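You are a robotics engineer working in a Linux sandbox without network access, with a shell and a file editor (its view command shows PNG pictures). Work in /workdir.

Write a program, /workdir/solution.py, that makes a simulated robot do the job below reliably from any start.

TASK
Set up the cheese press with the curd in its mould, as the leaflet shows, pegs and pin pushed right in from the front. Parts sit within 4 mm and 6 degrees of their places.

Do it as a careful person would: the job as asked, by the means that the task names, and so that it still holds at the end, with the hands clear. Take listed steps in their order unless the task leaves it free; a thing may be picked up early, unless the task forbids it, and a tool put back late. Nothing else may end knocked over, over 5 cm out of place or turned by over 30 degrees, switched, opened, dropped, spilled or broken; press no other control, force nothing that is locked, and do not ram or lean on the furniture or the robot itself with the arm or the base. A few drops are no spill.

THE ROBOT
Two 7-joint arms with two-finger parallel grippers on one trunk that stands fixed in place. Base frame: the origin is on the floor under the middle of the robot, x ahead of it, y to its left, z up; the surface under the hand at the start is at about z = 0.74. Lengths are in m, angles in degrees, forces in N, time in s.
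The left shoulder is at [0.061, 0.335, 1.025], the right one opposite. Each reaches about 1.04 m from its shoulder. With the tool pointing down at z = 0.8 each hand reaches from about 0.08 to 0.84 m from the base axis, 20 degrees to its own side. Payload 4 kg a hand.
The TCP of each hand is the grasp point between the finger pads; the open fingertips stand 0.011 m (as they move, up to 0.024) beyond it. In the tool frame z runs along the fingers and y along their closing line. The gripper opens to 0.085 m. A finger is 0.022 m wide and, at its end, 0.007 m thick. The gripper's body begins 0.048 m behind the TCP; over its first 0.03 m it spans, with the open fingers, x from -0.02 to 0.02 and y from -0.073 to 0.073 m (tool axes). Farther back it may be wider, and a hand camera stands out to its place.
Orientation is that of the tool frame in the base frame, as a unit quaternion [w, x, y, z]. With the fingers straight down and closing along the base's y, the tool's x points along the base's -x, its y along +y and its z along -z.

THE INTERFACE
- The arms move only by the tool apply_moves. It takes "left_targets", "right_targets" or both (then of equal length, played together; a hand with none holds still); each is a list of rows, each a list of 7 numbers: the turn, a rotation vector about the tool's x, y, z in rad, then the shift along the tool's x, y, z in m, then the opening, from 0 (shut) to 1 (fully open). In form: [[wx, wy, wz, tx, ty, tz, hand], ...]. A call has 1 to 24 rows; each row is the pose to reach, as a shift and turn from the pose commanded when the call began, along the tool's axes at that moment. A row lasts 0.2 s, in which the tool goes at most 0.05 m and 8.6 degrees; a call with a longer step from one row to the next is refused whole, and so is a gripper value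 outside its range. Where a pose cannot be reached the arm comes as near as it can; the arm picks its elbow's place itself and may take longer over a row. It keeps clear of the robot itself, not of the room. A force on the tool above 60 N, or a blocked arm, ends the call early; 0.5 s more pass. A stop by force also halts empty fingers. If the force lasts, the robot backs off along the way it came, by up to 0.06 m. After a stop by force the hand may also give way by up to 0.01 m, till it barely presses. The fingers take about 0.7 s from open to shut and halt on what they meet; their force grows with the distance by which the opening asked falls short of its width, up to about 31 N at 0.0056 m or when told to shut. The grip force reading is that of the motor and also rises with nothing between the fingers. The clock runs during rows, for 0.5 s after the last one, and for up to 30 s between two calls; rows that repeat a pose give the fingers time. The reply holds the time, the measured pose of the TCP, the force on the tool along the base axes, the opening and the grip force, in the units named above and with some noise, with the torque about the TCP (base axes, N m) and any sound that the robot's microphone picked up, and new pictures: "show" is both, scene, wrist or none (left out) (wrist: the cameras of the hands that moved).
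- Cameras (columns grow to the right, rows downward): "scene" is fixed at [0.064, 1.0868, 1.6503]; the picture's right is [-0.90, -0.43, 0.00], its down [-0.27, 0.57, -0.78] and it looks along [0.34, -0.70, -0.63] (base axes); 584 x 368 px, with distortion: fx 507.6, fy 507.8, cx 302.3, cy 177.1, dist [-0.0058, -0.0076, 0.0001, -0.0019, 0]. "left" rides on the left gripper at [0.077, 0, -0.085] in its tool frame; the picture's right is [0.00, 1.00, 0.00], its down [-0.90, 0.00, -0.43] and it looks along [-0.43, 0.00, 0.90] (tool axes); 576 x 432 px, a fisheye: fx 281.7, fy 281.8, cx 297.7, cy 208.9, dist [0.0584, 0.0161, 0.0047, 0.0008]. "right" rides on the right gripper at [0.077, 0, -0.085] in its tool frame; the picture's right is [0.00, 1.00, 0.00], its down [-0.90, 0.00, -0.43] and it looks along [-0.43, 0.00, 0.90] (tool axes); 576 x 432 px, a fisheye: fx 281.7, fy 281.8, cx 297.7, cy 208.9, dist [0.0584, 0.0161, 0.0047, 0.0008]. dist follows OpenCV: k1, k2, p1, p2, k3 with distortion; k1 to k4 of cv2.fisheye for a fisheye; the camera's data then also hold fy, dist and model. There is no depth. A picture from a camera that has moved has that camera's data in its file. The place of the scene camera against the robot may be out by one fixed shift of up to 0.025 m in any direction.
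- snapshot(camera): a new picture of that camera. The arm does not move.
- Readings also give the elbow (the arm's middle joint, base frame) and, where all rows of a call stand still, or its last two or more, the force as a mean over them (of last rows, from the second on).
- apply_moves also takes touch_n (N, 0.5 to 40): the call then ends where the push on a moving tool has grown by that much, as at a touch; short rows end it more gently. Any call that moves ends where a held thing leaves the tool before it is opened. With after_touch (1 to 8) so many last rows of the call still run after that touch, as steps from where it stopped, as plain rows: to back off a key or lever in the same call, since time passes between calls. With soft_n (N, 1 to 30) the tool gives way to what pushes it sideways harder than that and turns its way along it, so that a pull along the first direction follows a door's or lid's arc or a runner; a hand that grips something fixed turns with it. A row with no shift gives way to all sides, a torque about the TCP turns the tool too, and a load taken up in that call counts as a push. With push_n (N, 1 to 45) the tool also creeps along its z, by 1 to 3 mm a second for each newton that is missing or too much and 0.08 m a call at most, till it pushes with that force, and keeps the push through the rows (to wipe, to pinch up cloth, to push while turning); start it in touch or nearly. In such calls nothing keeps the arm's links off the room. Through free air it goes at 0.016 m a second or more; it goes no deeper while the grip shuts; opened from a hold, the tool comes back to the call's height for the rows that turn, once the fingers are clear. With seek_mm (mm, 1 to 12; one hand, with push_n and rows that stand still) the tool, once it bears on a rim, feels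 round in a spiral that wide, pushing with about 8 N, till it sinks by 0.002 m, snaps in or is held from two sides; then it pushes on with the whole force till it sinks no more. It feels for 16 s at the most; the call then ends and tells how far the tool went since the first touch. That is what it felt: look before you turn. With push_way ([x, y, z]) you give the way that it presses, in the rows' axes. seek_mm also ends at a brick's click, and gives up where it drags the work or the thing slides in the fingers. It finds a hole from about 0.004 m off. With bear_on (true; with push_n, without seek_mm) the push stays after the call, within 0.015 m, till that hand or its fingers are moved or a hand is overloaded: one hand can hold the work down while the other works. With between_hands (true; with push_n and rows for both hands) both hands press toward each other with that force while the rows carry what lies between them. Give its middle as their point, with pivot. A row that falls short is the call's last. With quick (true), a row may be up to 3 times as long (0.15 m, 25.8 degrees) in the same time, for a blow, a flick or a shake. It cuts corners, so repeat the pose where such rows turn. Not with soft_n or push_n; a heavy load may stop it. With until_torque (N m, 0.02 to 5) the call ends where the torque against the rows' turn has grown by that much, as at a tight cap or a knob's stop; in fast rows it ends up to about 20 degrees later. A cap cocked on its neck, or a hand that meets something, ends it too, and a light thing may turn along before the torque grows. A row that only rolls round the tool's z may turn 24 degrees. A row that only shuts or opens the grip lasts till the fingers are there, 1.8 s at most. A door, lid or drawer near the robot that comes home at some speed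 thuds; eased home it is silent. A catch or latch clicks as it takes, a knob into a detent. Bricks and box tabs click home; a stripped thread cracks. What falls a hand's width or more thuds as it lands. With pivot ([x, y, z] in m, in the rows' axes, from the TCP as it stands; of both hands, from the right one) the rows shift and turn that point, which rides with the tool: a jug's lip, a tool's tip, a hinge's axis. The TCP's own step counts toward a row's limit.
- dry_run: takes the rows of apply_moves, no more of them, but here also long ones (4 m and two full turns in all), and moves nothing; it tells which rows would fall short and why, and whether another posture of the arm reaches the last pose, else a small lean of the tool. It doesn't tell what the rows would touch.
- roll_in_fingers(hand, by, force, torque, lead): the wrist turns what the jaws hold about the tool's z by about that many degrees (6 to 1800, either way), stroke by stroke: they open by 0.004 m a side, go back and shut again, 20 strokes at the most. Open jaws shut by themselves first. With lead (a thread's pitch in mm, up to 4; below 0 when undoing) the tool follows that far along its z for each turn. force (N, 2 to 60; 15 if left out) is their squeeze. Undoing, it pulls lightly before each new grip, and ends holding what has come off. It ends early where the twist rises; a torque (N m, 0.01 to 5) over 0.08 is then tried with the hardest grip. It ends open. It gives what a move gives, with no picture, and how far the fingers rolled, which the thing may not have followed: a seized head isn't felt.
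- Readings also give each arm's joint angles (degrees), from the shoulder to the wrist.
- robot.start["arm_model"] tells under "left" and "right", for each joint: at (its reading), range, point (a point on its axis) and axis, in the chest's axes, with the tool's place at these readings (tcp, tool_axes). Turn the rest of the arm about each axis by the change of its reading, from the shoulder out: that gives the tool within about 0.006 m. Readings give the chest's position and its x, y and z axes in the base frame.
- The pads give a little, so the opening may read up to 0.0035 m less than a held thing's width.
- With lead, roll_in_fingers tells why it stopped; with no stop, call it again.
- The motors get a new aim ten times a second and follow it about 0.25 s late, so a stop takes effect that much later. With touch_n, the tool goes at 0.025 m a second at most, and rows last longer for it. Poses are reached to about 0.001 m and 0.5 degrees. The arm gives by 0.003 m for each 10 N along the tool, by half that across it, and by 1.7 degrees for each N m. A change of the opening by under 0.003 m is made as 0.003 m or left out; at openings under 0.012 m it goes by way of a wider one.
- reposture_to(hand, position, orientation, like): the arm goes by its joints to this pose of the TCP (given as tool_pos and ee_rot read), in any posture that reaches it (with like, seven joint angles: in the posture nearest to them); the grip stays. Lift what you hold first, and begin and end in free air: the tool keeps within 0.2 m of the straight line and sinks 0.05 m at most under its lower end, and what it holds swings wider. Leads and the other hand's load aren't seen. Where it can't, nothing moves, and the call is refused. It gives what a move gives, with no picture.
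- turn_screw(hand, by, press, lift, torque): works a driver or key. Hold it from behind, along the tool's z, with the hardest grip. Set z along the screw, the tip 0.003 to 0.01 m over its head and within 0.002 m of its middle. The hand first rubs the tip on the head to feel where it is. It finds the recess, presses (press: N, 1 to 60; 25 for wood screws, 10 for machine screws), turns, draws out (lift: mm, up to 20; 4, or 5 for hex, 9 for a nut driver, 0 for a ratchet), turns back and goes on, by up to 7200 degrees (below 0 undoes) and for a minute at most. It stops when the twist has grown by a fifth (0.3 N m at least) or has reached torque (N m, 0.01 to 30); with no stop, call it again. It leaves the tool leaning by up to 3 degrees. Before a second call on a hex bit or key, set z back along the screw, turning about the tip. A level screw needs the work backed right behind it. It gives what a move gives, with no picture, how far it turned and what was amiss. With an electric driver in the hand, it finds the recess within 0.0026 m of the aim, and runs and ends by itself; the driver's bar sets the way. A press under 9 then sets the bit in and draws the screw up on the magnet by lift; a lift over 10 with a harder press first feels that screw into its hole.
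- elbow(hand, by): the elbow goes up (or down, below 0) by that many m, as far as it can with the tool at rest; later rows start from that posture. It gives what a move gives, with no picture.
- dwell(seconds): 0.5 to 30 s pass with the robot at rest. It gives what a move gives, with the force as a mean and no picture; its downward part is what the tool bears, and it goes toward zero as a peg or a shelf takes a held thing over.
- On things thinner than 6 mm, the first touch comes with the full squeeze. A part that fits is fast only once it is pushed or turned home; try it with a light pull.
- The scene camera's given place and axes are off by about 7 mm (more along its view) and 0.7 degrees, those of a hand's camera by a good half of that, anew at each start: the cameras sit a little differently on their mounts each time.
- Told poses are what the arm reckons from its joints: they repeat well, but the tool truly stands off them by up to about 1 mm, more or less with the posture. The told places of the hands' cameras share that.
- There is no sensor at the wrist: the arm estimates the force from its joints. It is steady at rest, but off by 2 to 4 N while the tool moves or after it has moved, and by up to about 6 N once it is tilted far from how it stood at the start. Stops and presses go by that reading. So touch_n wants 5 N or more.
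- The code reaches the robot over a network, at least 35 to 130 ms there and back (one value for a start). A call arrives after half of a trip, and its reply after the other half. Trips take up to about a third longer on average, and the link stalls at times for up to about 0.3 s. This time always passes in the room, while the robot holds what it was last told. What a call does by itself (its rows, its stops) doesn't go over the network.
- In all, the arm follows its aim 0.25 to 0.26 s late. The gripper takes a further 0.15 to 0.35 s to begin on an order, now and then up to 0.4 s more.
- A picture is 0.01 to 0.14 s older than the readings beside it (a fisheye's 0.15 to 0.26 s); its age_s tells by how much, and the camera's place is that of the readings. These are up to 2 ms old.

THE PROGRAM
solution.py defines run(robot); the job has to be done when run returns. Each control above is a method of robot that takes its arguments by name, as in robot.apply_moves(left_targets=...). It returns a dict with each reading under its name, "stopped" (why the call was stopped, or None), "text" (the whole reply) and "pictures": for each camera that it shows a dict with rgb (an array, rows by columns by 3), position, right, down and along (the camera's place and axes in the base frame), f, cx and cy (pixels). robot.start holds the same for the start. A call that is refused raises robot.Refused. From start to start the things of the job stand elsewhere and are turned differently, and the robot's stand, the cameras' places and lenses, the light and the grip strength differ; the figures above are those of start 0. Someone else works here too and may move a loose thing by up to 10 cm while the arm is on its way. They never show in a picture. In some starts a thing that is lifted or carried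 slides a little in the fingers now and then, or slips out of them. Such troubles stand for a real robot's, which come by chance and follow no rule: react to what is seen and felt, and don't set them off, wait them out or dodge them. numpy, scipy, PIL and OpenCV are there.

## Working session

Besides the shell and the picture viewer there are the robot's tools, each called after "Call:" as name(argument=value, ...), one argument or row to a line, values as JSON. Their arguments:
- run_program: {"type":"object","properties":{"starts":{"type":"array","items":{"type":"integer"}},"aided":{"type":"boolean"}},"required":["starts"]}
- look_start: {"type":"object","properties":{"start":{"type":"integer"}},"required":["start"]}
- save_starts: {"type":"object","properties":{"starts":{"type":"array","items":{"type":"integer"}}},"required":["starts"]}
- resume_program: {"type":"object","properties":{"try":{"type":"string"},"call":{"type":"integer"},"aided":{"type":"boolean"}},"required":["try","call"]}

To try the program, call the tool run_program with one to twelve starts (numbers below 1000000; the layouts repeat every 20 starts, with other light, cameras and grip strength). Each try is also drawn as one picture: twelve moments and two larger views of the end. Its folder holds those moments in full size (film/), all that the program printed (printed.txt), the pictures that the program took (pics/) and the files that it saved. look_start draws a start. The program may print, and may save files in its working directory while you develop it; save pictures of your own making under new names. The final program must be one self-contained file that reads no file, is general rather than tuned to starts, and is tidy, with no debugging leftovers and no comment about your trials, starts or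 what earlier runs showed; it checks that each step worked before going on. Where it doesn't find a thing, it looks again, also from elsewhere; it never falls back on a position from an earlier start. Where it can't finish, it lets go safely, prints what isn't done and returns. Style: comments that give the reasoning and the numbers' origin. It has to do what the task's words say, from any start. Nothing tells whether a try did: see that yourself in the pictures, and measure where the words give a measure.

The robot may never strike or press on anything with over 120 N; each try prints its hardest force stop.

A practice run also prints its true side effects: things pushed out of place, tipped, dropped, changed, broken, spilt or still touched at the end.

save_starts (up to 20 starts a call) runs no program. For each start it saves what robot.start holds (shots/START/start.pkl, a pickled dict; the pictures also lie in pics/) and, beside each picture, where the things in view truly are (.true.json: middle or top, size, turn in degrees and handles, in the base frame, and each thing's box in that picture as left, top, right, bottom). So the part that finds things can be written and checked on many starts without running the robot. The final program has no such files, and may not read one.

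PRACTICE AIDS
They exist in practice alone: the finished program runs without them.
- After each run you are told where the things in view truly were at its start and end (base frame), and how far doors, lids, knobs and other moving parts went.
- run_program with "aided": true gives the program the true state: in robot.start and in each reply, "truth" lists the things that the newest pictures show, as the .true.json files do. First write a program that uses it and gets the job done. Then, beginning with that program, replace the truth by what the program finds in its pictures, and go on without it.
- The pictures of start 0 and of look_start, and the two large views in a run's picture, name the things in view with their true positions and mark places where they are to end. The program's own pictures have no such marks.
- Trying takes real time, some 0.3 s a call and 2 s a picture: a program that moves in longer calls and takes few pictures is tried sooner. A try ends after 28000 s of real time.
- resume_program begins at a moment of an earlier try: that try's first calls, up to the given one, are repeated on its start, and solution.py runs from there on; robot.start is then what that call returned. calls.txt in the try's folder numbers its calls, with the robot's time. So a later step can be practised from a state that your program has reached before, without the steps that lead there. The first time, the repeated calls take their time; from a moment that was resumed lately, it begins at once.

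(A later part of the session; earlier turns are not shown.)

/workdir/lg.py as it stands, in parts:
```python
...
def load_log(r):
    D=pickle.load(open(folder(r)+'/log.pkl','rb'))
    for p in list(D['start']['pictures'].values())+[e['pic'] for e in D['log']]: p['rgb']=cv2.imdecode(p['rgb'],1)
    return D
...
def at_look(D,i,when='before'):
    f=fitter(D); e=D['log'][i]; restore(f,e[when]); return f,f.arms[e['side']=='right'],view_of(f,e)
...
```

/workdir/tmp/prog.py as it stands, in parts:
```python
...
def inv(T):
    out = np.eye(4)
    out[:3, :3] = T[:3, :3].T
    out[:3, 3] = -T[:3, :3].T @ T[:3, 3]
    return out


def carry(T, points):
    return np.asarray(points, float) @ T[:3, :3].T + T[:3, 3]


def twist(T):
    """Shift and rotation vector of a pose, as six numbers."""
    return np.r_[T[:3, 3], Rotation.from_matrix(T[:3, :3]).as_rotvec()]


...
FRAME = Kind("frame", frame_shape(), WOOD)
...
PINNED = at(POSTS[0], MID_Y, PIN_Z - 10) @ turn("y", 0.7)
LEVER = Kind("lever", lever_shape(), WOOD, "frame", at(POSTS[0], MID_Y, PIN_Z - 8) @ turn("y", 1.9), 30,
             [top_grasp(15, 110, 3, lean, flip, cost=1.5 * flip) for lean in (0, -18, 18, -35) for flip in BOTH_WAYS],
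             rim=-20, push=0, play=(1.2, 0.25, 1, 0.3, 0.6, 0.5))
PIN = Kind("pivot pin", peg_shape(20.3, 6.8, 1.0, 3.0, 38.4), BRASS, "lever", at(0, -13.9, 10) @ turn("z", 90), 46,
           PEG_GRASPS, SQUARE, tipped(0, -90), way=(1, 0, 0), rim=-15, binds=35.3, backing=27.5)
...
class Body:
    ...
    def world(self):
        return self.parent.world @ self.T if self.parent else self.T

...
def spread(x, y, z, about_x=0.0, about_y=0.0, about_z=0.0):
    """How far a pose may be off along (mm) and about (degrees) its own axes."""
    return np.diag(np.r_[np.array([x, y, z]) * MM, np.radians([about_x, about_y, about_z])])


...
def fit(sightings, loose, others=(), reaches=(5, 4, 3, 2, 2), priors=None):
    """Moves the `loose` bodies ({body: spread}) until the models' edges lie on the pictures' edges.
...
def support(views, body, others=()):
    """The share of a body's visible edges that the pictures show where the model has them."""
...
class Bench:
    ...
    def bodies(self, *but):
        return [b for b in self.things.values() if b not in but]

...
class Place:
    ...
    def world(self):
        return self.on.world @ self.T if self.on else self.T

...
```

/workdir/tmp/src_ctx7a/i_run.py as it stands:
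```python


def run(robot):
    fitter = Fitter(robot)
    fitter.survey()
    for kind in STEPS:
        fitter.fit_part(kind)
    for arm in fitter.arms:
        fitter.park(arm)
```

```bash
cd /workdir && export OMP_NUM_THREADS=1 OPENBLAS_NUM_THREADS=1 PYTHONPATH=$PYTHONPATH:/workdir:/workdir/tmp; cat > tmp/t12.py <<'EOF'
from lg import *
np.set_printoptions(precision=1)
six=lambda T:(twist(T)*[1e3,1e3,1e3,57.3,57.3,57.3])
for r,I in (('039',(3,4,5,6,7,9)),('041',(3,4,5,6,7,8,9,10,11,12,16,17,18,22,23,24))):
    D=load_log(r)
    for i in I:
        f,a,v=at_look(D,i,'after'); L=f.things[LEVER]; F=f.things[FRAME]; P=f.things[PIN]; L0=L.T
        fit([(v,F),(v,L)],{F:spread(2,2,2,0.1,0.1,0.2),L:spread(2,1,2,0.5,1,1)},f.bodies(),(6,4,3,2,2,2))
        out=f"{r} {i:2d} lever {six(inv(PINNED)@L.T)} {support([v],L,f.bodies(L)):.2f} was {six(inv(PINNED)@L0)[:3]}"
        P0=P.T
        fit([(v,P)],{P:spread(3,0.5,1,0,2,1.5)},f.bodies(),(6,4,3,2,2,2))
        H=F.world@PINNED@PIN.seat
        out+=f" pin head {carry(inv(H)@P.world,(0,0,0))*1e3} tip {carry(inv(H)@P.world,(0.0384,0,0))*1e3} {support([v],P,f.bodies(P)):.2f} moved {six(inv(P0)@P.T)}"
        print(out)
EOF
python3 tmp/t12.py
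```

```text
039  3 lever [0.2 0.4 2.1 0.1 1.2 0. ] 0.82 was [0.1 0.4 2.1] pin head [-57.2  -1.1   2.6] tip [-18.8  -1.2   2.1] 0.74 moved [ 0.1 -0.1  0.2 -0.   0.3 -0. ]
039  4 lever [ 0.3  0.4  2.5 -0.   1.2 -0.1] 0.83 was [0.2 0.4 2.4] pin head [-45.1  -0.1   2.7] tip [-6.7  0.   2.6] 0.61 moved [ 0.1 -0.   0.1  0.   0.3 -0. ]
039  5 lever [-0.1 -0.   0.7  0.2  0.2 -0.1] 0.77 was [0. 0. 0.] pin head [-34.9  -0.2   0. ] tip [ 3.5 -0.4 -0. ] 0.61 moved [ 0.3 -0.1 -0.  -0.   0.3  0. ]
039  6 lever [-0.1  0.6  0.7  0.1  0.4 -0.1] 0.87 was [0. 0. 0.] pin head [-29.8  -0.3  -0.9] tip [ 8.6  0.  -1.3] 0.61 moved [ 0.1  0.1  0.1 -0.  -0.2  0.4]
039  7 lever [ 0.6  0.2  0.6  0.1  0.5 -1.2] 0.71 was [0. 0. 0.] pin head [-10.9  -0.5  -1. ] tip [27.5 -0.5 -1. ] 0.52 moved [ 0.1  0.1  0.   0.  -0.5  0.1]
039  9 lever [0.2 0.4 0.5 0.2 0.4 0. ] 0.81 was [0.2 0.1 0.9] pin head [-0.7 -0.4  1. ] tip [37.7 -0.4  1.1] 0.72 moved [-0.1  0.  -0.  -0.   0.1 -0. ]
041  3 lever [ 0.1  0.5  1.9  0.3  1.2 -0.2] 0.82 was [0.  0.5 2. ] pin head [-57.3  -0.8   2.4] tip [-18.9  -0.1   1.9] 0.67 moved [ 0.4  0.3  0.1 -0.   0.7  0.6]
041  4 lever [ 0.1  0.6  2.3  0.3  1.2 -0.2] 0.85 was [0.1 0.5 2.2] pin head [-45.1   0.2   2.6] tip [-6.7  0.4  2.3] 0.69 moved [ 0.4  0.2  0.1 -0.   0.6  0.7]
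041  5 lever [ 0.2  0.7  1.8 -0.1  1.  -0.3] 0.87 was [0.2 0.3 2.1] pin head [-30.4  -0.1  -1.4] tip [ 8.  -0.1 -0.9] 0.66 moved [ 0.1  0.1 -0.1  0.  -0.7  0.2]
041  6 lever [-0.1  0.2  1.7  0.1  0.8 -0.2] 0.82 was [0. 0. 0.] pin head [-29.9  -0.1   3. ] tip [ 8.5 -0.2  3.6] 0.56 moved [-0.7  0.1 -0.1  0.  -0.7  0.2]
041  7 lever [-0.1  0.6  1.3 -0.   0.8 -0.3] 0.86 was [0. 0. 0.] pin head [-27.7  -0.1   0.1] tip [10.7  0.  -0.3] 0.44 moved [-0.   0.   0.1 -0.  -0.1  0.2]
041  8 lever [-0.1  0.4  1.1  0.1  0.9 -0.4] 0.86 was [0. 0. 0.] pin head [-27.8   0.1  -0.5] tip [10.6  0.  -0.3] 0.47 moved [-0.5 -0.   0.  -0.  -0.  -0.3]
041  9 lever [ 0.   0.7  1.3  0.1  0.8 -0.3] 0.82 was [-0.   0.3  1.8] pin head [-27.9  -0.7  -1.3] tip [10.5 -0.2 -1. ] 0.59 moved [-1.9  0.2 -0.  -0.  -0.6  0.5]
041 10 lever [ 0.4  0.2  1.2 -0.   0.9 -0.3] 0.74 was [0.3 0.3 1.9] pin head [-29.9  -0.8  -3.9] tip [ 8.4 -0.2 -0.1] 0.72 moved [ 0.1  0.   0.1 -0.  -0.8 -0.1]
041 11 lever [ 0.2 -0.7  1.8  0.2  0.9 -0.4] 0.66 was [0.3 0.3 1.9] pin head [-29.5  -0.7  -3.7] tip [ 8.7 -0.1  0.2] 0.57 moved [ 1.4 -0.2 -0.2  0.  -0.6 -0. ]
041 12 lever [ 0.3 -0.6  1.8  0.7  1.  -0.4] 0.74 was [ 0.1 -0.2  2.4] pin head [-29.6  -0.5  -5.5] tip [ 8.5  0.2 -1. ] 0.68 moved [ 0.2  0.1  0.  -0.  -0.4 -0.1]
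041 16 lever [-0.1 -0.5  0.1  0.6  0.2 -0. ] 0.74 was [-0.1 -0.5  0.1] pin head [-16.3  -0.7  -3.7] tip [21.9 -3.6 -2. ] 0.65 moved [ 0.1 -0.   0.1  0.   0.4  0.2]
041 17 lever [ 0.2 -0.5  0.3  0.8  0.1 -0.1] 0.72 was [-0.1 -0.5  0.1] pin head [-16.9  -0.7  -3.8] tip [21.3 -4.1 -1.4] 0.47 moved [-0.5  0.1  0.   0.  -0.3 -0.4]
041 18 lever [ 0.5 -0.5 -0.1  0.9  0.3 -0.1] 0.70 was [ 0.1 -0.5 -0. ] pin head [-17.2  -0.   -3.3] tip [21.1 -2.5 -0.7] 0.48 moved [-0.7  0.2  0.  -0.  -0.2  0.1]
041 22 lever [-0.8 -0.6  1.   0.7 -0.2  0. ] 0.78 was [-0.4 -0.6  0.7] pin head [-0.8 -3.2 -3.1] tip [37.6 -4.  -2.3] 0.57 moved [ 0.1 -0.  -0.  -0.   0.1 -0. ]
041 23 lever [-0.1 -0.5  0.5  0.9 -0.1  0.1] 0.76 was [-0.4 -0.6  0.7] pin head [-1.3 -3.8 -3.6] tip [37.1 -4.8 -2.6] 0.36 moved [-0.6  0.2  0.1  0.   0.1 -0.4]
041 24 lever [ 0.2 -0.4  0.3  0.9 -0.2 -0.1] 0.71 was [-0.  -0.6  0.3] pin head [-0.8  0.1 -0.3] tip [37.6 -0.3  0.3] 0.43 moved [-0.3  0.2  0.1  0.   0.3 -0.4]
```

```bash
cd /workdir
for r in runs/0[23]*_start*/trace.txt; do echo $r $(grep "set_fingers<grip" $r | sed 's/.* w \([0-9.]*\) g \([0-9.]*\).*/\1:\2/' | head -14 | tr '\n' ' '); done | awk 'NF>2'
```

```text
runs/020_start0/trace.txt 51.1:30.3 2.9:26.1 74.4:29.9 67.7:30.2 43.2:3.9
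runs/029_start0/trace.txt 57.1:0.1 48.7:1.2 26.9:30.6 34.1:31.1 13.9:22.6
runs/031_start4/trace.txt 50.4:18.6 2.9:26.3 75.1:20.8 66.7:18.3 56.9:0.1 49.7:1.7
runs/031_start5/trace.txt 51.6:28.0 2.7:24.2 74.0:19.8
runs/033_start1/trace.txt 49.9:19.6 2.8:20.7 74.7:21.7 67.6:24.3 57.5:0.0 49.2:1.7
runs/033_start4/trace.txt 50.4:18.3 49.9:18.1 2.9:26.5 75.1:20.9 66.7:18.5 57.6:0.0 49.2:1.2
runs/034_start1/trace.txt 56.4:0.0 49.2:1.3 55.9:0.0 47.6:2.6 26.9:20.3 34.0:24.6 14.0:15.7 14.0:16.4 14.0:16.5
runs/037_start1/trace.txt 14.0:15.7 14.0:16.0 16.1:18.9 29.7:24.1 15.2:18.5 14.0:19.4
runs/038_start1/trace.txt 15.2:17.9 14.0:20.1
runs/039_start1/trace.txt 14.0:19.4 47.6:24.3 34.0:24.9
```

```bash
cd /workdir; wc -l src/*; cat src/h_skill.py
```

```text
  267 src/a_geom.py
  251 src/b_parts.py
  254 src/c_sight.py
   96 src/d_find.py
  156 src/e_arm.py
  192 src/f_bench.py
  221 src/g_plan.py
  377 src/h_skill.py
   21 src/i_run.py
 1835 total


# ---------------------------------------------------------------- keeping track of things

class Watcher(Bench):
    """Keeps the believed poses up to date from each new picture."""

    def place_of(self, kind):
        return Place(kind, next(b for k, b in self.things.items() if k.name == kind.on), kind.seat)

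    def track(self, views, body):
        """Brings the pose of a loose thing up to date; False if it is no longer about there."""
        others, before = self.bodies(body), body.T
        if refit(views, body, on_table(body, 2, 2, 0.7), on_table(body, 8, 10), others) > SURE:
            return True
        body.T = before
        middle = carry(before, body.shape.middle)[:2]
        found = find(views, body.kind, [b for b in others if body not in b.chain()],
                     np.array([middle - 0.14, middle + 0.14]))
        if found:
            body.T = found.T
        return bool(found)

    def look(self, arm):
        """Takes a picture, and follows up on anything near that somebody has moved."""
        view = arm.look()
        for body in self.bodies(self.things.get(LEAFLET)):
            if (not body.parent and length(carry(view.pose_of(body), body.shape.middle)) < 0.2 + body.shape.radius
                    and view.shown(body, self.bodies()) > 0.5 and support([view], body, self.bodies(body)) < 0.25):
                self.track([view], body)
        return view

    def refit_press(self, views, on):
        """Refits the frame, and the part on it that takes the next one, as these pictures show them."""
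        frame = self.things[FRAME]
        frame.T = shift(*frame.T[:2, 3], TABLE_Z) @ turn("z", heading(frame.T[:3, 0]))
        refit(views, frame, spread(1, 1, 0.7, 0.03, 0.03, 0.08), spread(6, 6, 0, 0, 0, 3), self.bodies(frame))
        if on is not frame:
            doubt = spread(*on.kind.play[:5], 0 if on.kind.round else on.kind.play[5])
            # Until it is pinned, the lever is nearly balanced and easily pushed out of place.
            refit(views, on, doubt, spread(12, 1, 10, 0, 4, 1) if on.kind is LEVER else None, self.bodies(on))

    def check_hold(self, arm, view, hidden=False):
        """Finds how the part sits in the fingers now. A part that is partly `hidden` may match poorly."""
        body, others = arm.held, self.bodies(arm.held)

        def attempt(span, doubt):
            body.T = arm.hold
            if span is not None:
                lock_on([view], body, spread_in(np.eye(4), body.T, span), others)
            fit([(view, body)], {body: spread_in(np.eye(4), body.T, doubt)}, others, (4, 3, 2, 2))
            return support([view], body, others), body.T

        # One picture tells little about depth, so the simplest story that fits it is believed:
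        # the part has stayed, or has slid along the fingers, or has moved anyhow between the pads.
        score, T = attempt(None, spread(0.5, 0.2, 0.5, 1, 0.7, 1))
        for enough, gain, span, doubt in ((0.75, 0.1, spread(0, 0, 13), spread(0.5, 0.2, 1.5, 1, 0.7, 1)),
                                          (0.25, 0.25, spread(10, 0, 10, 0, 15, 0), spread(2, 0.2, 2, 1, 2, 1))):
            if score < enough:
                found = attempt(span, doubt)
                if found[0] > max(score + gain, SURE if hidden else 0.3):
                    score, T = found
                    arm.hold = T
        body.T = T
        if score < 0.3 and arm.width < arm.opening + 1:    # nothing to see, and nothing that halts the fingers
            self.things.pop(body.kind)
            self.last_seen, arm.held = carry(body.world, body.shape.middle), None
            raise Trouble(f"the {body.kind.name} has slipped out of the fingers")
        if score < 0.2 and not hidden:
            raise Trouble(f"the {body.kind.name} has shifted in the fingers")

    def seen_at(self, views, body, place):
        """Whether the pictures show a part at or near its place; it then has the pose that they show."""
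        body.T, body.parent, others = place.T, place.on, self.bodies(body)
        if not place.on:
            return self.track(views, body)
        self.refit_press(views, place.on)
        if body.kind.backing:                          # it may stand out by any amount
            body.T = place.T @ at(-14)
            lock_on(views, body, spread(16, 0.5, 0.5), others)
        if body.kind is CURD:                          # it has no sharp edges, and no room to sit askew
            return paint(views, body, others, TAN) > 0.3
        about = np.where(abs(place.own_way) * (body.kind.round or body.kind.alike is SQUARE), 0, 1)
        return (refit(views, body, spread(1, 1, 1, *about), spread(5, 5, 5, *5 * about), others) > 0.35
                and paint(views, body, others) > 0.08)

    def is_home(self, kind):
        """Whether a part was last seen in its seat, well within the 4 mm and 6 degrees allowed."""
        body = self.things.get(kind)
        if not body or not body.parent or not body.parent.kind:
            return False
        return any(length(carry(body.T, body.shape.middle) - carry(kind.seat @ s, body.shape.middle)) < 2.5 * MM
                   and gap(body.T, kind.seat @ s)[1] < 4 for s in kind.alike)

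    def search(self, kind):
        """Looks for a part that isn't where it should be: in its seat, near where it was last seen,
        then all over the table. It may lie on the frame's base, and any way up."""
        seat, views = self.place_of(kind), []
        self.things.pop(kind, None)
        frame, below = self.things[FRAME], (*self.last_seen[:2], TABLE_Z)
        for look in (lambda: self.look_at(below), lambda: self.look_at(seat.world[:3, 3]),
                     lambda: self.look_round(STATIONS), lambda: self.look_round(SECOND_STATIONS)):
            views += look()
            body = Body(kind.shape, kind=kind)
            if not self.seen_at(views, body, seat):
                body = (find(views, kind, self.bodies(), rests=kind.rests)
                        or find(views, kind, self.bodies(frame), rests=[at(z=BASE_Z) @ rest for rest in kind.rests]))
            if body:
                self.things[kind] = body
                return
        raise Trouble(f"the {kind.name} is nowhere to be seen")


# ---------------------------------------------------------------- taking and putting

TOUCH = 7.0            # N: the force reading wanders by up to 4 N while the arm moves
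LEAD = 10 * MM         # the arm gives by 0.38 mm a newton, so an aim this far ahead pushes with 26 N at most
NUDGES = (0, 0), (0, 1.2), (0, -1.2), (1.2, 0), (-1.2, 0)      # mm across the way in, tried when a part sticks


class Fitter(Watcher):
    """Takes parts and puts them in place, looking before and after each move that matters."""

    def hover(self, arm, body, grasp):
        """Brings the open hand above a part, wherever that is by now; returns the grasp's pose on it."""
        for _ in range(4):
            _, k = easiest_pick(arm, self.room_for(arm, body), body, grasp)
            if k is None:
                raise NoWay(f"the {arm.side} hand can't get at the {body.kind.name}")
            in_part = body.kind.alike[k] @ grasp.T
            T = body.world @ in_part
            self.travel(arm, moved(T, UP * hover_height(body, T)))
            view = self.look(arm)
            if body.parent:
                self.refit_press([view], body)
            elif not self.track([view], body):
                self.last_seen = self.things.pop(body.kind).T[:3, 3]
                raise Trouble(f"the {body.kind.name} is no longer where it was")
            if gap(T, body.world @ in_part)[0] < 0.008:
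                return in_part, view
        raise Trouble(f"the {body.kind.name} doesn't stay in one place")

    def take(self, arm, body, grasp):
        """Grips a part and lifts it; one that sits askew in the press is drawn out the way it went in."""
        self.park(self.other(arm))
        arm.set_fingers(approach_opening(grasp.width))
        in_part, view = self.hover(arm, body, grasp)
        T = body.world @ in_part
        above = moved(T, UP * hover_height(body, T))
        seat = body.parent and self.place_of(body.kind)
        arm.move(above)
        try:
            stopped = arm.move(T, 0.004, touch_n=TOUCH)
            views, others = [view, arm.look()], self.bodies(body)
            fit([(v, body) for v in views], {body: on_table(body, 1.5, 1.5, 0.7)}, others, (3, 2, 2))
            if stopped or support(views[1:], body, others) < 0.3:
                raise Trouble(f"the fingers didn't get round the {body.kind.name}")
            arm.move(body.world @ in_part)
            self.grip(arm, body, grasp, in_part)
            if seat:
                arm.withdraw(-seat.way, moved(T, -seat.way * seat.standoff))
        finally:
            arm.withdraw(UP, above)
        self.check_hold(arm, arm.look())

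    def grip(self, arm, body, grasp, in_part):
        if body.kind is CURD:
            # It pushes back by about 0.65 N for each mm under 50.5. 2 N carry its 75 g with a good
            # margin and leave no dent. The fingers make no steps under 3 mm, so each try starts wider.
            for opening in (48.5, 47.5):
                arm.set_fingers(56)
                arm.set_fingers(opening)
                if arm.reply[arm.side + "_grasp_force"] > 1.7:
                    break
            body.shape = curd_shape(arm.width)
        else:
            arm.set_fingers(grasp.width - 8)           # 5.6 mm short gives the full force
            if not -5 < arm.width - grasp.width < 3:
                width = arm.width
                arm.set_fingers(approach_opening(grasp.width))
                raise Trouble(f"the fingers closed to {width:.0f} mm on the {body.kind.name}")
        # The pads centre and square the part; along them it stays where it was.
        error = twist(inv(body.world @ in_part) @ arm.hand.T) * (1, 0, 1, 0, 1, 0)
        body.T, body.parent = inv(grasp.T @ untwist(error)), arm.hand
        arm.held, arm.hold, arm.grasp = body, body.T, grasp

    def sight(self, arm, place, hidden=False):
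        """One picture of both the held part and its place, so that the camera's own errors cancel."""
        view = self.look(arm)
        self.check_hold(arm, view, hidden)
        if place.on:
            self.refit_press([view], place.on)
            if place.kind is PIN and not self.is_home(LEVER):
                raise Trouble("the lever has left its place")

    def bring(self, arm, place):
        """Carries the held part to where its way in begins; returns the place, turned to suit the hand."""
        body = arm.held
        for _ in range(4):
            _, k = easiest_put(arm, self.room_for(arm), place, inv(body.T), arm.grasp.width)
            if k is None:
                raise NoWay(f"the {arm.side} hand can't bring the {body.kind.name} to its place")
            turned = Place(body.kind, place.on, place.T @ body.kind.alike[k])
            self.travel(arm, turned.tool(body, turned.standoff))
            self.sight(arm, turned)
            if gap(arm.aim, turned.tool(body, turned.standoff))[0] < 0.01:
                return turned
        raise Trouble(f"the {body.kind.name} can't be lined up")

    def line_up(self, arm, place, aside):
        """Brings the held part to the mouth of its way in, by sight."""
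        body = arm.held
        arm.withdraw(-place.way, place.tool(body, place.travel))
        for _ in range(3 if place.on else 0):
            arm.move(place.tool(body, place.travel))
            self.sight(arm, place)
            if gap(arm.aim, place.tool(body, place.travel))[0] < 1.2 * MM:
                break
        arm.move(moved(place.tool(body, place.travel), aside))

    def slide_in(self, arm, place, aside):
        """Slides a part that fits loosely into its place; returns whether it got there."""
        body = arm.held
        self.line_up(arm, place, aside)
        for _ in range(2):                             # a second time if the part has slid back on the way
            end = place.drop(inv(body.T), arm.grasp.width) or -place.push
            stopped = arm.move(moved(place.tool(body, end), aside), 0.002, touch_n=TOUCH)
            self.sight(arm, place, hidden=True)
            short = place.short(body) - max(end, 0)
            if stopped or short < 2 * MM:
                break
        # After a touch the hand gives way by about 1.5 mm; a part that sits on a rim is 5 mm short or more.
        return short < 4 * MM

    def push_in(self, arm, place, aside):
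        """Pushes a peg or the pin in as far as it goes; returns whether it is deep enough to stay."""
        body, binds = arm.held, arm.held.kind.binds * MM
        if place.short(body) > binds:                  # once its tip has caught, it is nudged where it is
            self.line_up(arm, place, aside)
            arm.move(moved(place.tool(body, binds), aside), 0.002, touch_n=TOUCH)
        resting = place.on.T
        if body.kind is PIN:                           # from the fork's hole on, it takes the fork to the post's
            place.on.T = PINNED
        gain = np.inf
        while gain > 1.5 * MM and place.short(body) > 0.5 * MM:
            before = place.short(body)
            for _ in range(3):
                if place.short(body) > -0.5 * MM:
                    arm.move(moved(place.tool(body, place.short(body) - LEAD), aside), 0.002)
            # Only a look, with the load taken off, tells whether the part went in or the press went along.
            arm.move(moved(place.tool(body, place.short(body)), aside))
            self.refit_press([arm.look()], place.on)
            gain = before - place.short(body)
            if before > binds - 8 * MM and length(inv(place.world)[1:3] @ body.world[:, 3]) > 4 * MM:
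                raise Trouble(f"the {body.kind.name} has missed its hole")
        if place.short(body) > binds:
            place.on.T = resting
        return place.short(body) < binds - 8 * MM

    @contextmanager
    def press_held_down(self, arm, place):
        """Pegs and pin take 10 to 15 N, and the press tips over at 6 N. So meanwhile the other hand
        bears on its base with shut fingers."""
        helper, home = self.other(arm), place.tool(arm.held, 0)
        helper.set_fingers(0)
        for _, T in holding_poses(helper, self.room(arm.held), place, arm, home, spare=4):
            with suppress(NoWay):
                self.travel(helper, moved(T, UP * 0.03))
                if arm.robot_agrees(between(arm.aim, home)):
                    break
        else:
            raise NoWay(f"the {helper.side} hand can't hold the press down")
        idle = helper.force
        try:
            helper.move(T, 0.004, touch_n=TOUCH)
            # As the arm gives, it shoves the press sideways by some 12 N. That is turned into 4 N against the push.
            for shove in (0, 0.3 * MM, 0.3 * MM):
                aim = moved(helper.aim, shove * (helper.force - idle - 4 * place.way) * (1, 1, 0))
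                helper.follow([aim] * 8, push_n=45, push_way=(-UP @ T[:3, :3]).tolist(), bear_on=True)
            if helper.force[2] < 25:
                raise Trouble(f"the {helper.side} hand doesn't bear on the press")
            yield
        finally:
            helper.move(moved(helper.aim, UP * 0.055), 0.006)      # 25 mm of this only take the load off
            helper.aim = helper.hand.T
        self.park(helper)

    def put(self, arm, place):
        """Puts the held part in its place, lets go and looks where it really is."""
        body, place = arm.held, self.bring(arm, place)
        outside, tight = place.tool(body, place.standoff), place.on and body.kind.binds
        insert = self.push_in if tight else self.slide_in
        with self.press_held_down(arm, place) if tight else nullcontext():
            try:
                if not any(insert(arm, place, place.across(nudge)) for nudge in (NUDGES if place.on else NUDGES[:1])):
                    raise Trouble(f"the {body.kind.name} doesn't go in")
                arm.set_fingers(release_opening(arm.grasp.width))
                body.shape, body.T, body.parent, arm.held = body.kind.shape, place.T, place.on, None
            finally:
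                arm.withdraw(-place.way, outside)
        self.confirm(arm, body, place)

    def confirm(self, arm, body, place):
        """Looks where a part has come to rest, and from two more sides if that isn't as expected."""
        views = [arm.look()]
        if not self.seen_at(views, body, place) or (place.on and not self.is_home(body.kind)):
            if not self.seen_at(views + self.look_at(place.world[:3, 3]), body, place):
                self.last_seen = self.things.pop(body.kind).world[:3, 3]
                raise Trouble(f"the {body.kind.name} isn't where it was put")

    def squeeze_home(self, body):
        """For a peg or pin that still stands out: the fingers span its head and the back of the press,
        and squeeze."""
        kind, seat = body.kind, self.place_of(body.kind)
        width = kind.span - (inv(seat.T) @ body.T)[0, 3] / MM
        # First squarely, until its tip meets the back pad; then beside the tip.
        stages = (0, np.ptp(kind.shape.corners[:, 0]) / MM), (ASIDE, kind.span)
        _, arm, lean, flip = easiest_clamp(seat, width, self.room(body), self.arms)
        if not arm:
            raise NoWay(f"no hand can span the {kind.name}")
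        self.park(self.other(arm))
        arm.set_fingers(width + 12)
        T = seat.world @ clamp(kind, width, lean, flip, 0)
        self.travel(arm, moved(T, -0.05 * T[:3, 2]))
        self.refit_press([self.look(arm)], seat.on)
        try:
            for aside, least in stages:
                if arm.move(seat.world @ clamp(kind, width, lean, flip, aside), 0.004, touch_n=TOUCH):
                    raise Trouble(f"the fingers didn't get round the {kind.name}")
                # The fingers close on their middle, so the hand follows by half of each step.
                gain = np.inf
                while gain > 0.7 and width > least - 2:
                    arm.opening = width - 10
                    arm.follow([seat.world @ clamp(kind, max(width - 4, least), lean, flip, aside)] * 5)
                    gain, width = width - arm.width, arm.width
                arm.set_fingers(width + 12)
                self.refit_press([arm.look()], seat.on)
        finally:
            arm.withdraw(-T[:3, 2], moved(T, -0.05 * T[:3, 2]))
        self.confirm(arm, body, seat)

    def set_down(self, arm):
        """Frees a hand by laying its part on the table."""
        body, room = arm.held, self.room_for(arm)
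        self.check_hold(arm, arm.look(), hidden=True)
        _, place = cheapest(
            sorted(table_places(body, room), key=lambda option: option[0]),
            lambda place, limit: easiest_put(arm, room, place, inv(body.T), arm.grasp.width, limit)[0])
        if not place:
            raise NoWay(f"there is no room to lay the {body.kind.name} down")
        self.put(arm, place)

    def advance(self, kind):
        """One move that brings a part nearer to its seat, or into it."""
        for arm in self.arms:
            if arm.held:
                self.set_down(arm)
        if kind not in self.things:
            return self.search(kind)
        if kind is PIN and not self.things[PIN].parent and not self.is_home(LEVER):
            return self.advance(LEVER)
        body = self.things[kind]
        if body.parent and kind.backing:
            return self.squeeze_home(body)
        arm, grasp, place = next_move(body, self.place_of(kind), self.room(body), self.arms)
        self.take(arm, body, grasp)
        self.put(arm, place)

    def fit_part(self, kind):
        for _ in range(8):
            try:
                self.advance(kind)
            except Trouble as trouble:
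                print(f"Trying again: {trouble}.")
            if self.is_home(kind):
                return
        raise Trouble(f"the {kind.name} couldn't be fitted")
```

```bash
cd /workdir; cat src/i_run.py; cat src/e_arm.py; cat build.py; cat hooks/log.py; cat hooks/few.py
```

```text
    def stand_clear(self):
        """Lays down what a hand still holds, and takes both hands away."""
        for arm in self.arms * 3:
            with suppress(Trouble):
                if arm.held:
                    self.set_down(arm)
                self.park(arm)


def run(robot):
    fitter = Fitter(robot)
    try:
        fitter.survey()
        for kind in STEPS:
            fitter.fit_part(kind)
    except Trouble as trouble:
        print(f"Stopping: {trouble}.")
    fitter.stand_clear()
    undone = [kind.name for kind in STEPS if not fitter.is_home(kind)]
    print(f"Not fitted: {', '.join(undone)}." if undone else "The press is set up.")


# ---------------------------------------------------------------- moving

class Trouble(Exception):
    """A step didn't go as planned; the message says how."""


class NoWay(Trouble):
    """No way was found to make a move; nothing has moved."""


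UPPER_ARM, FOREARM, WRIST_TO_TCP = 0.4208, 0.3143, 0.3095      # from the robot's arm model


def swing_and_yaw(T):
    """A tool orientation as its lean from straight down (rotation vector) and its yaw."""
    swing = unit(np.cross(-UP, T[:3, 2])) * np.radians(angle_between(-UP, T[:3, 2]))
    return swing, heading((spin(-swing) @ T)[:3, 1]) - 90


def between(A, B, laps=0, step=0.04, turn_step=7.5, least=0):
    """Poses from A (left out) to B, in steps that one row may take. `laps` adds whole turns."""
    (swing_a, yaw_a), (swing_b, yaw_b) = swing_and_yaw(A), swing_and_yaw(B)
    yaw = (yaw_b - yaw_a + 180) % 360 - 180 + 360 * laps
    angle = abs(yaw) + np.degrees(length(swing_b - swing_a))
    n = int(max(gap(A, B)[0] / step, angle / turn_step, least)) + 1
    return [shift(*(A + s * (B - A))[:3, 3]) @ spin(swing_a + s * (swing_b - swing_a))
            @ turn("z", yaw_a + s * yaw) @ DOWN for s in np.arange(1, n + 1) / n]


class Arm:
    """One arm: its reach, its latest readings and the calls that move it."""

    def __init__(self, robot, side):
        self.robot, self.side = robot, side
        self.sign = 1 if side == "left" else -1
        self.shoulder = np.add(robot.start["chest position"], robot.start["arm_model"][side]["point"][1])
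        self.hand, self.mount = Body(), Body(T=MOUNT)
        self.home = shift(0.36, 0.52 * self.sign, 1.12) @ turn("z", 180) @ DOWN    # above the table's near corner
        self.held = self.hold = self.grasp = None      # the part in the hand, its pose there, and the Grasp
        self.read(robot.start)
        self.aim, self.opening = self.hand.T, self.width

    def read(self, reply):
        w, x, y, z = reply[self.side + "_ee_rot"]
        self.hand.T = shift(*reply[self.side + "_tool_pos"]) @ spin(Rotation.from_quat([x, y, z, w]).as_rotvec())
        self.width = reply[self.side + "_grip_width"] / MM
        self.force = np.array(reply[self.side + "_force"])
        self.last_joint = self.sign * reply[self.side + "_joint angles"][6]
        self.reply = reply

    def joints(self, T):
        """For tool poses: where the elbow and the wrist are, with the elbow up."""
        wrist = T[..., :3, 3] - WRIST_TO_TCP * T[..., :3, 2]
        span, line = length(wrist - self.shoulder)[..., None], unit(wrist - self.shoulder)
        along = (UPPER_ARM ** 2 - FOREARM ** 2 + span ** 2) / (2 * span)
        rise = np.sqrt(np.maximum(UPPER_ARM ** 2 - along ** 2, 0)) * unit(UP - line * line[..., 2:])
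        return self.shoulder + along * line + rise, wrist

    def bones(self, T):
        """For tool poses: points along the arm's middle, from the shoulder to the palm."""
        elbow, wrist = self.joints(T)
        ends = 0 * elbow + self.shoulder, elbow, wrist, T[..., :3, 3] - 0.1 * T[..., :3, 2]
        return np.concatenate([np.linspace(a, b, 8, axis=-2) for a, b in zip(ends, ends[1:])], axis=-2)

    def posture(self, T):
        """For tool poses: the wrist's span from the shoulder, and its three angles."""
        x, y, z, _ = np.moveaxis(T[..., :3, :], -1, 0)
        elbow, wrist = self.joints(T)
        reach, hinge = wrist - self.shoulder, np.cross(wrist - elbow, z)
        roll = np.degrees(np.arctan2(-dot(hinge, x), -dot(hinge, y)))
        return length(reach), angle_between(np.cross(UP, reach), hinge), angle_between(wrist - elbow, z), roll

    def strain(self, T):
        """0 for a pose well inside the joints' ranges, 1 at the usable limit, more beyond."""
        span, sideways, bend, roll = self.posture(T)
        # The limits: a span of 0.243 to 0.735 m, 117 degrees of bend, 175 of roll.
        # Near no bend the wrist is singular.
        return np.max([0 * span, (span - 0.64) / 0.086, (0.32 - span) / 0.06, (bend - 95) / 18, (30 - bend) / 20,
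                       (sideways - 90) / 40, (abs(roll) - 140) / 29], axis=0)

    def can_follow(self, poses):
        """Whether a path stays in reach, and the last joint never has to pass its end."""
        span, _, bend, roll = self.posture(np.array([self.aim, *poses]))
        roll = abs(np.degrees(np.unwrap(np.radians([self.last_joint, *roll]))))
        return (within(np.c_[span, bend][1:], (min(0.25, span[0]), 6), (max(0.731, span[0]), max(116, bend[0]))).all()
                and roll[2:].max() < max(176, roll[1] + 8) and roll[-1] < 176)

    def rows(self, poses):
        rows, last = [], np.zeros(3)
        for T in poses:
            six = twist(inv(self.aim) @ T)
            # Past half a turn, the rotation vector has to keep growing instead of flipping over.
            last = min(six[3:], six[3:] - 2 * np.pi * unit(six[3:]), key=lambda v: length(v - last))
            rows.append([*map(float, last), *map(float, six[:3]), min(self.opening / OPEN, 1.0)])
        return rows

    def robot_agrees(self, poses):
        """Asks the robot, which also knows where its own body and its other arm are."""
        picked = [poses[int(k)] for k in np.unique(np.linspace(0, len(poses) - 1, 24).round())]
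        try:
            return "fall short" not in self.robot.dry_run(**{self.side + "_targets": self.rows(picked)})["text"]
        except self.robot.Refused:
            return False

    def follow(self, poses, **options):
        """Runs through the poses; returns why the robot stopped, or None."""
        while poses:
            chunk, poses = poses[:22], poses[22:]
            try:
                self.read(self.robot.apply_moves(**{self.side + "_targets": self.rows(chunk)}, **options))
            except self.robot.Refused as refusal:
                raise Trouble(f"the robot refused a move ({refusal})") from None
            stopped = self.reply["stopped"]
            distance, angle = gap(self.hand.T, chunk[-1])
            if not stopped and (distance > 0.012 or angle > 4):
                stopped = "the arm fell short"
            self.aim = self.hand.T if stopped else chunk[-1]
            if stopped:
                return stopped
        return None

    def move(self, T, step=0.02, **options):
        """Goes straight to a pose, `step` a row; returns whether the hand was stopped short of it."""
        stopped = self.follow(between(self.aim, T, step=step, turn_step=5), **options)
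        if stopped and "left the tool" in stopped:     # the next look tells whether it really did
            stopped = self.follow(between(self.aim, T, step=step, turn_step=5), **options)
        return bool(stopped)

    def withdraw(self, direction, T):
        """Goes straight along `direction` until it is level with the pose T."""
        distance = (T - self.aim)[:3, 3] @ direction
        if distance > MM:
            self.move(moved(self.aim, direction * distance), 0.006)

    def unwind(self):
        """Goes home by the joints, into the posture that `posture` reckons with."""
        # On the way the hand may sink by 0.05 m; from this height it still clears the press.
        self.move(moved(self.aim, UP * max(1.1 - self.aim[2, 3], 0)))
        x, y, z, w = Rotation.from_matrix(self.home[:3, :3]).as_quat()
        with suppress(self.robot.Refused):
            self.read(self.robot.reposture_to(hand=self.side, position=self.home[:3, 3].tolist(),
                                              orientation=[w, x, y, z], like=[-20, 5, 10, 88, 0, 87, 34]))
        self.aim = self.hand.T

    def set_fingers(self, opening):
        self.opening = float(np.clip(opening, 0, OPEN))
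        self.follow([self.aim] * 2)

    def look(self):
        """A picture, taken once the arm has settled: it is up to 0.26 s older than the readings."""
        self.follow([self.aim] * 3, show="wrist")
        view = View(self.reply["pictures"][self.side], self)
        self.aim = self.hand.T = view.tool           # later moves count from where the hand really is
        return view
"""python3 build.py [hook.py ...] [-o out]: concatenates src/*.py (and dev hooks) into solution.py"""
import glob, sys
args=sys.argv[1:]; out='solution.py'
if '-o' in args: k=args.index('-o'); out=args[k+1]; del args[k:k+2]
text=''.join(open(f).read() for f in sorted(glob.glob('/workdir/src/*.py'))+args)
compile(text,out,'exec'); open('/workdir/'+out,'w').write(text); print(out,len(text.splitlines()),'lines')


# ======================= development hook: logging and checkpoints
import pickle, time, traceback, base64, zlib
np.set_printoptions(precision=1, suppress=True, linewidth=200)
_ALL = {k.name: k for k in [FRAME, SAUCER, LEAFLET] + STEPS}
_LOG, _CALLS, _T0 = [], [0], time.time()


def _state(f):
    def pname(p):
        return None if p is None else p.kind.name if p.kind else next(a.side for a in f.arms if a.hand is p)
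    return dict(things={k.name: (b.T.copy(), pname(b.parent)) for k, b in f.things.items()},
                arms={a.side: dict(mount=a.mount.T.copy(), hand=a.hand.T.copy(), aim=a.aim.copy(), opening=a.opening,
                                   width=a.width, hold=a.hold, held=a.held and a.held.kind.name,
                                   grasp=a.grasp and dict(a.grasp.__dict__)) for a in f.arms})


def _restore(f, s):
    f.things = {_ALL[n]: Body(_ALL[n].shape, T, None, _ALL[n]) for n, (T, p) in s['things'].items()}
    hands = {a.side: a.hand for a in f.arms}
    for n, (T, p) in s['things'].items():
        f.things[_ALL[n]].parent = hands.get(p) or (f.things[_ALL[p]] if p else None)
    for a in f.arms:
        d = s['arms'][a.side]
        a.mount.T, a.hand.T, a.aim, a.opening, a.width = d['mount'], d['hand'], d['aim'], d['opening'], d['width']
        a.hold = d.get('hold')
        a.held = d['held'] and f.things[_ALL[d['held']]]
        if d['grasp']:
            a.grasp = Grasp.__new__(Grasp); a.grasp.__dict__.update(d['grasp'])


class _Robot:
    def __init__(self, robot, start):
        self._r, self.start, self.Refused = robot, start, robot.Refused
        self.trace = open('trace.txt', 'w')

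    def __getattr__(self, name):
        def call(**kw):
            _CALLS[0] += 1
            r = getattr(self._r, name)(**kw)
            side = 'left' if 'left_targets' in kw else 'right' if 'right_targets' in kw else kw.get('hand')
            if name == 'dry_run':
                if 'fall short' in r['text']:
                    print(_CALLS[0], 'dry', r['text'][:300], file=self.trace)
            elif side:
                rows = kw.get(side + '_targets', [[0] * 7])
                who = '<'.join(fr.name for fr in traceback.extract_stack()[-3:-7:-1])
                print(_CALLS[0], f"t={r['time_s']:.0f}", side[0], who, len(rows), np.array(rows[-1][3:6]) * 1e3,
                      {k: v for k, v in kw.items() if 'targets' not in k} or '', 'pos', np.array(r[side + '_tool_pos']) * 1e3, 'F', r[side + '_force'],
                      'w', round(r[side + '_grip_width'] * 1e3, 1), 'g', r[side + '_grasp_force'], r['stopped'] or '',
                      [l for l in r['text'].splitlines() if 'sound' in l.lower() or 'hear' in l.lower()] or '', file=self.trace, flush=True)
            return r
        return call


_FITTER = []
_init, _armlook = Fitter.__init__, Arm.look


def _finit(self, robot):
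    _init(self, robot); _FITTER.append(self)


def _look(arm):
    f = _FITTER[0]
    if _LOG and 'after' not in _LOG[-1]:
        _LOG[-1]['after'] = _state(f)
    view = _armlook(arm)
    pic = dict(arm.reply['pictures'][arm.side]); pic['rgb'] = cv2.imencode('.png', np.asarray(pic['rgb']))[1]
    _LOG.append(dict(call=_CALLS[0], side=arm.side, pic=pic, before=_state(f), who='<'.join(fr.name for fr in traceback.extract_stack()[-2:-6:-1] if fr.name != 'look'),
                     step=_STEP[0], reply={k: v for k, v in arm.reply.items() if k != 'pictures'}))
    return view


_follow = Arm.follow


def _afollow(arm, poses, **o):
    if _LOG and 'after' not in _LOG[-1]:
        _LOG[-1]['after'] = _state(_FITTER[0])
    return _follow(arm, poses, **o)


_STEP, _MARKS, _fit_part = ['survey'], {}, Fitter.fit_part


def _fit(self, kind, *a):
    _STEP[0] = kind.name
    _MARKS.setdefault(kind.name, (_CALLS[0], _state(self)))
    print(f'\n[{kind.name} c{_CALLS[0]} L{len(_LOG)}]', end=' ')
    return _fit_part(self, kind, *a)


def _six(T):
    return '(' + ' '.join(f'{v:.1f}' for v in twist(T) * [1e3, 1e3, 1e3, 57.3, 57.3, 57.3]).replace('-0.0', '0').replace('0.0', '0') + ')'


_take, _hold, _seen, _insert = Fitter.take, Watcher.check_hold, Watcher.seen_at, Fitter.slide_in


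def _dtake(self, arm, body, grasp):
    print(f'{arm.side[0]}{body.kind.grasps.index(grasp)}', end=' ')
    return _take(self, arm, body, grasp)


def _dhold(self, arm, view, hidden=False):
    body, before = arm.held, arm.hold
    try:
        _hold(self, arm, view, hidden)
    finally:
        s = support([view], body, self.bodies(body))
        c = np.array([0, 0, 0.012]); D = body.T @ inv(before); D[:3, 3] = carry(D, c) - c
        if arm.hold is not before or s < 0.45 or length(D[:3, 3]) > 0.001:
            print(f"L{len(_LOG) - 1}{'SLID' if arm.hold is not before else 'hold'}{_six(D)}{s:.2f}", end=' ')


def _dseen(self, views, body, place):
    ok = _seen(self, views, body, place)
    o = self.bodies(body)
    print(f"seen{'' if ok else '-NOT'}{_six(inv(place.T) @ body.T)}{support(views, body, o):.2f}/{paint(views, body, o):.2f}", end=' ')
    return ok


def _dinsert(self, arm, place, nudge):
    ok = _insert(self, arm, place, nudge)
    print(f"in{'' if ok else '-NOT'}:{(place.tool(arm.held, 0) - arm.hand.T)[:3, 3] @ place.way * 1e3:.1f}", end=' ')
    return ok


_push_in = Fitter.push_in
def _dpush(self, arm, place, aside):
    f = self.things[FRAME]; T0 = f.T; h = self.other(arm)
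    ok = _push_in(self, arm, place, aside)
    print(f"hold{carry(inv(f.T), h.hand.T[:3, 3])[:2] * 1e3}{angle_between(h.hand.T[:3, 2], -UP):.0f}deg F{h.force} push{'' if ok else '-NOT'}:{place.short(arm.held) * 1e3:.1f} frame{_six(inv(T0) @ f.T)}", end=' ')
    return ok


Fitter.take, Watcher.check_hold, Watcher.seen_at, Fitter.slide_in, Fitter.push_in = _dtake, _dhold, _dseen, _dinsert, _dpush
Fitter.__init__, Arm.look, Arm.follow, Fitter.fit_part = _finit, _look, _afollow, _fit
_run = run
RESUME = None


def run(robot):
    start = dict(robot.start)
    if RESUME:
        first, _CALLS[0], name, state = pickle.loads(zlib.decompress(base64.b64decode(RESUME)))
        start = {**first, **start, 'pictures': {s: dict(p, rgb=np.zeros((432, 576, 3), np.uint8)) for s, p in first['pictures'].items()}}
        Fitter.survey = lambda self: _restore(self, state)
        del STEPS[:[k.name for k in STEPS].index(name)]
    try:
        _run(_Robot(robot, start))
    except SystemExit:
        pass
    except Exception:
        print(" < ".join(f"{f.name}:{f.lineno}" for f in traceback.extract_tb(__import__("sys").exc_info()[2])[::-1]))
        print(traceback.format_exc().splitlines()[-1])
    finally:
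        if _LOG and 'after' not in _LOG[-1]:
            _LOG[-1]['after'] = _state(_FITTER[0])
        start['pictures'] = {s: dict(p, rgb=cv2.imencode('.png', np.asarray(p['rgb']))[1]) for s, p in start['pictures'].items() if s != 'scene'}
        pickle.dump(dict(start=start, log=_LOG, marks=_MARKS, end=_state(_FITTER[0])), open('log.pkl', 'wb'))
        print(f'\n[end call {_CALLS[0]} {time.time() - _T0:.0f}s]')

_advance, _N = Fitter.advance, {}
def _few(self, kind):
    _N[kind] = _N.get(kind, 0) + 1
    if _N[kind] > 3:
        raise SystemExit
    return _advance(self, kind)
Fitter.advance = _few
```

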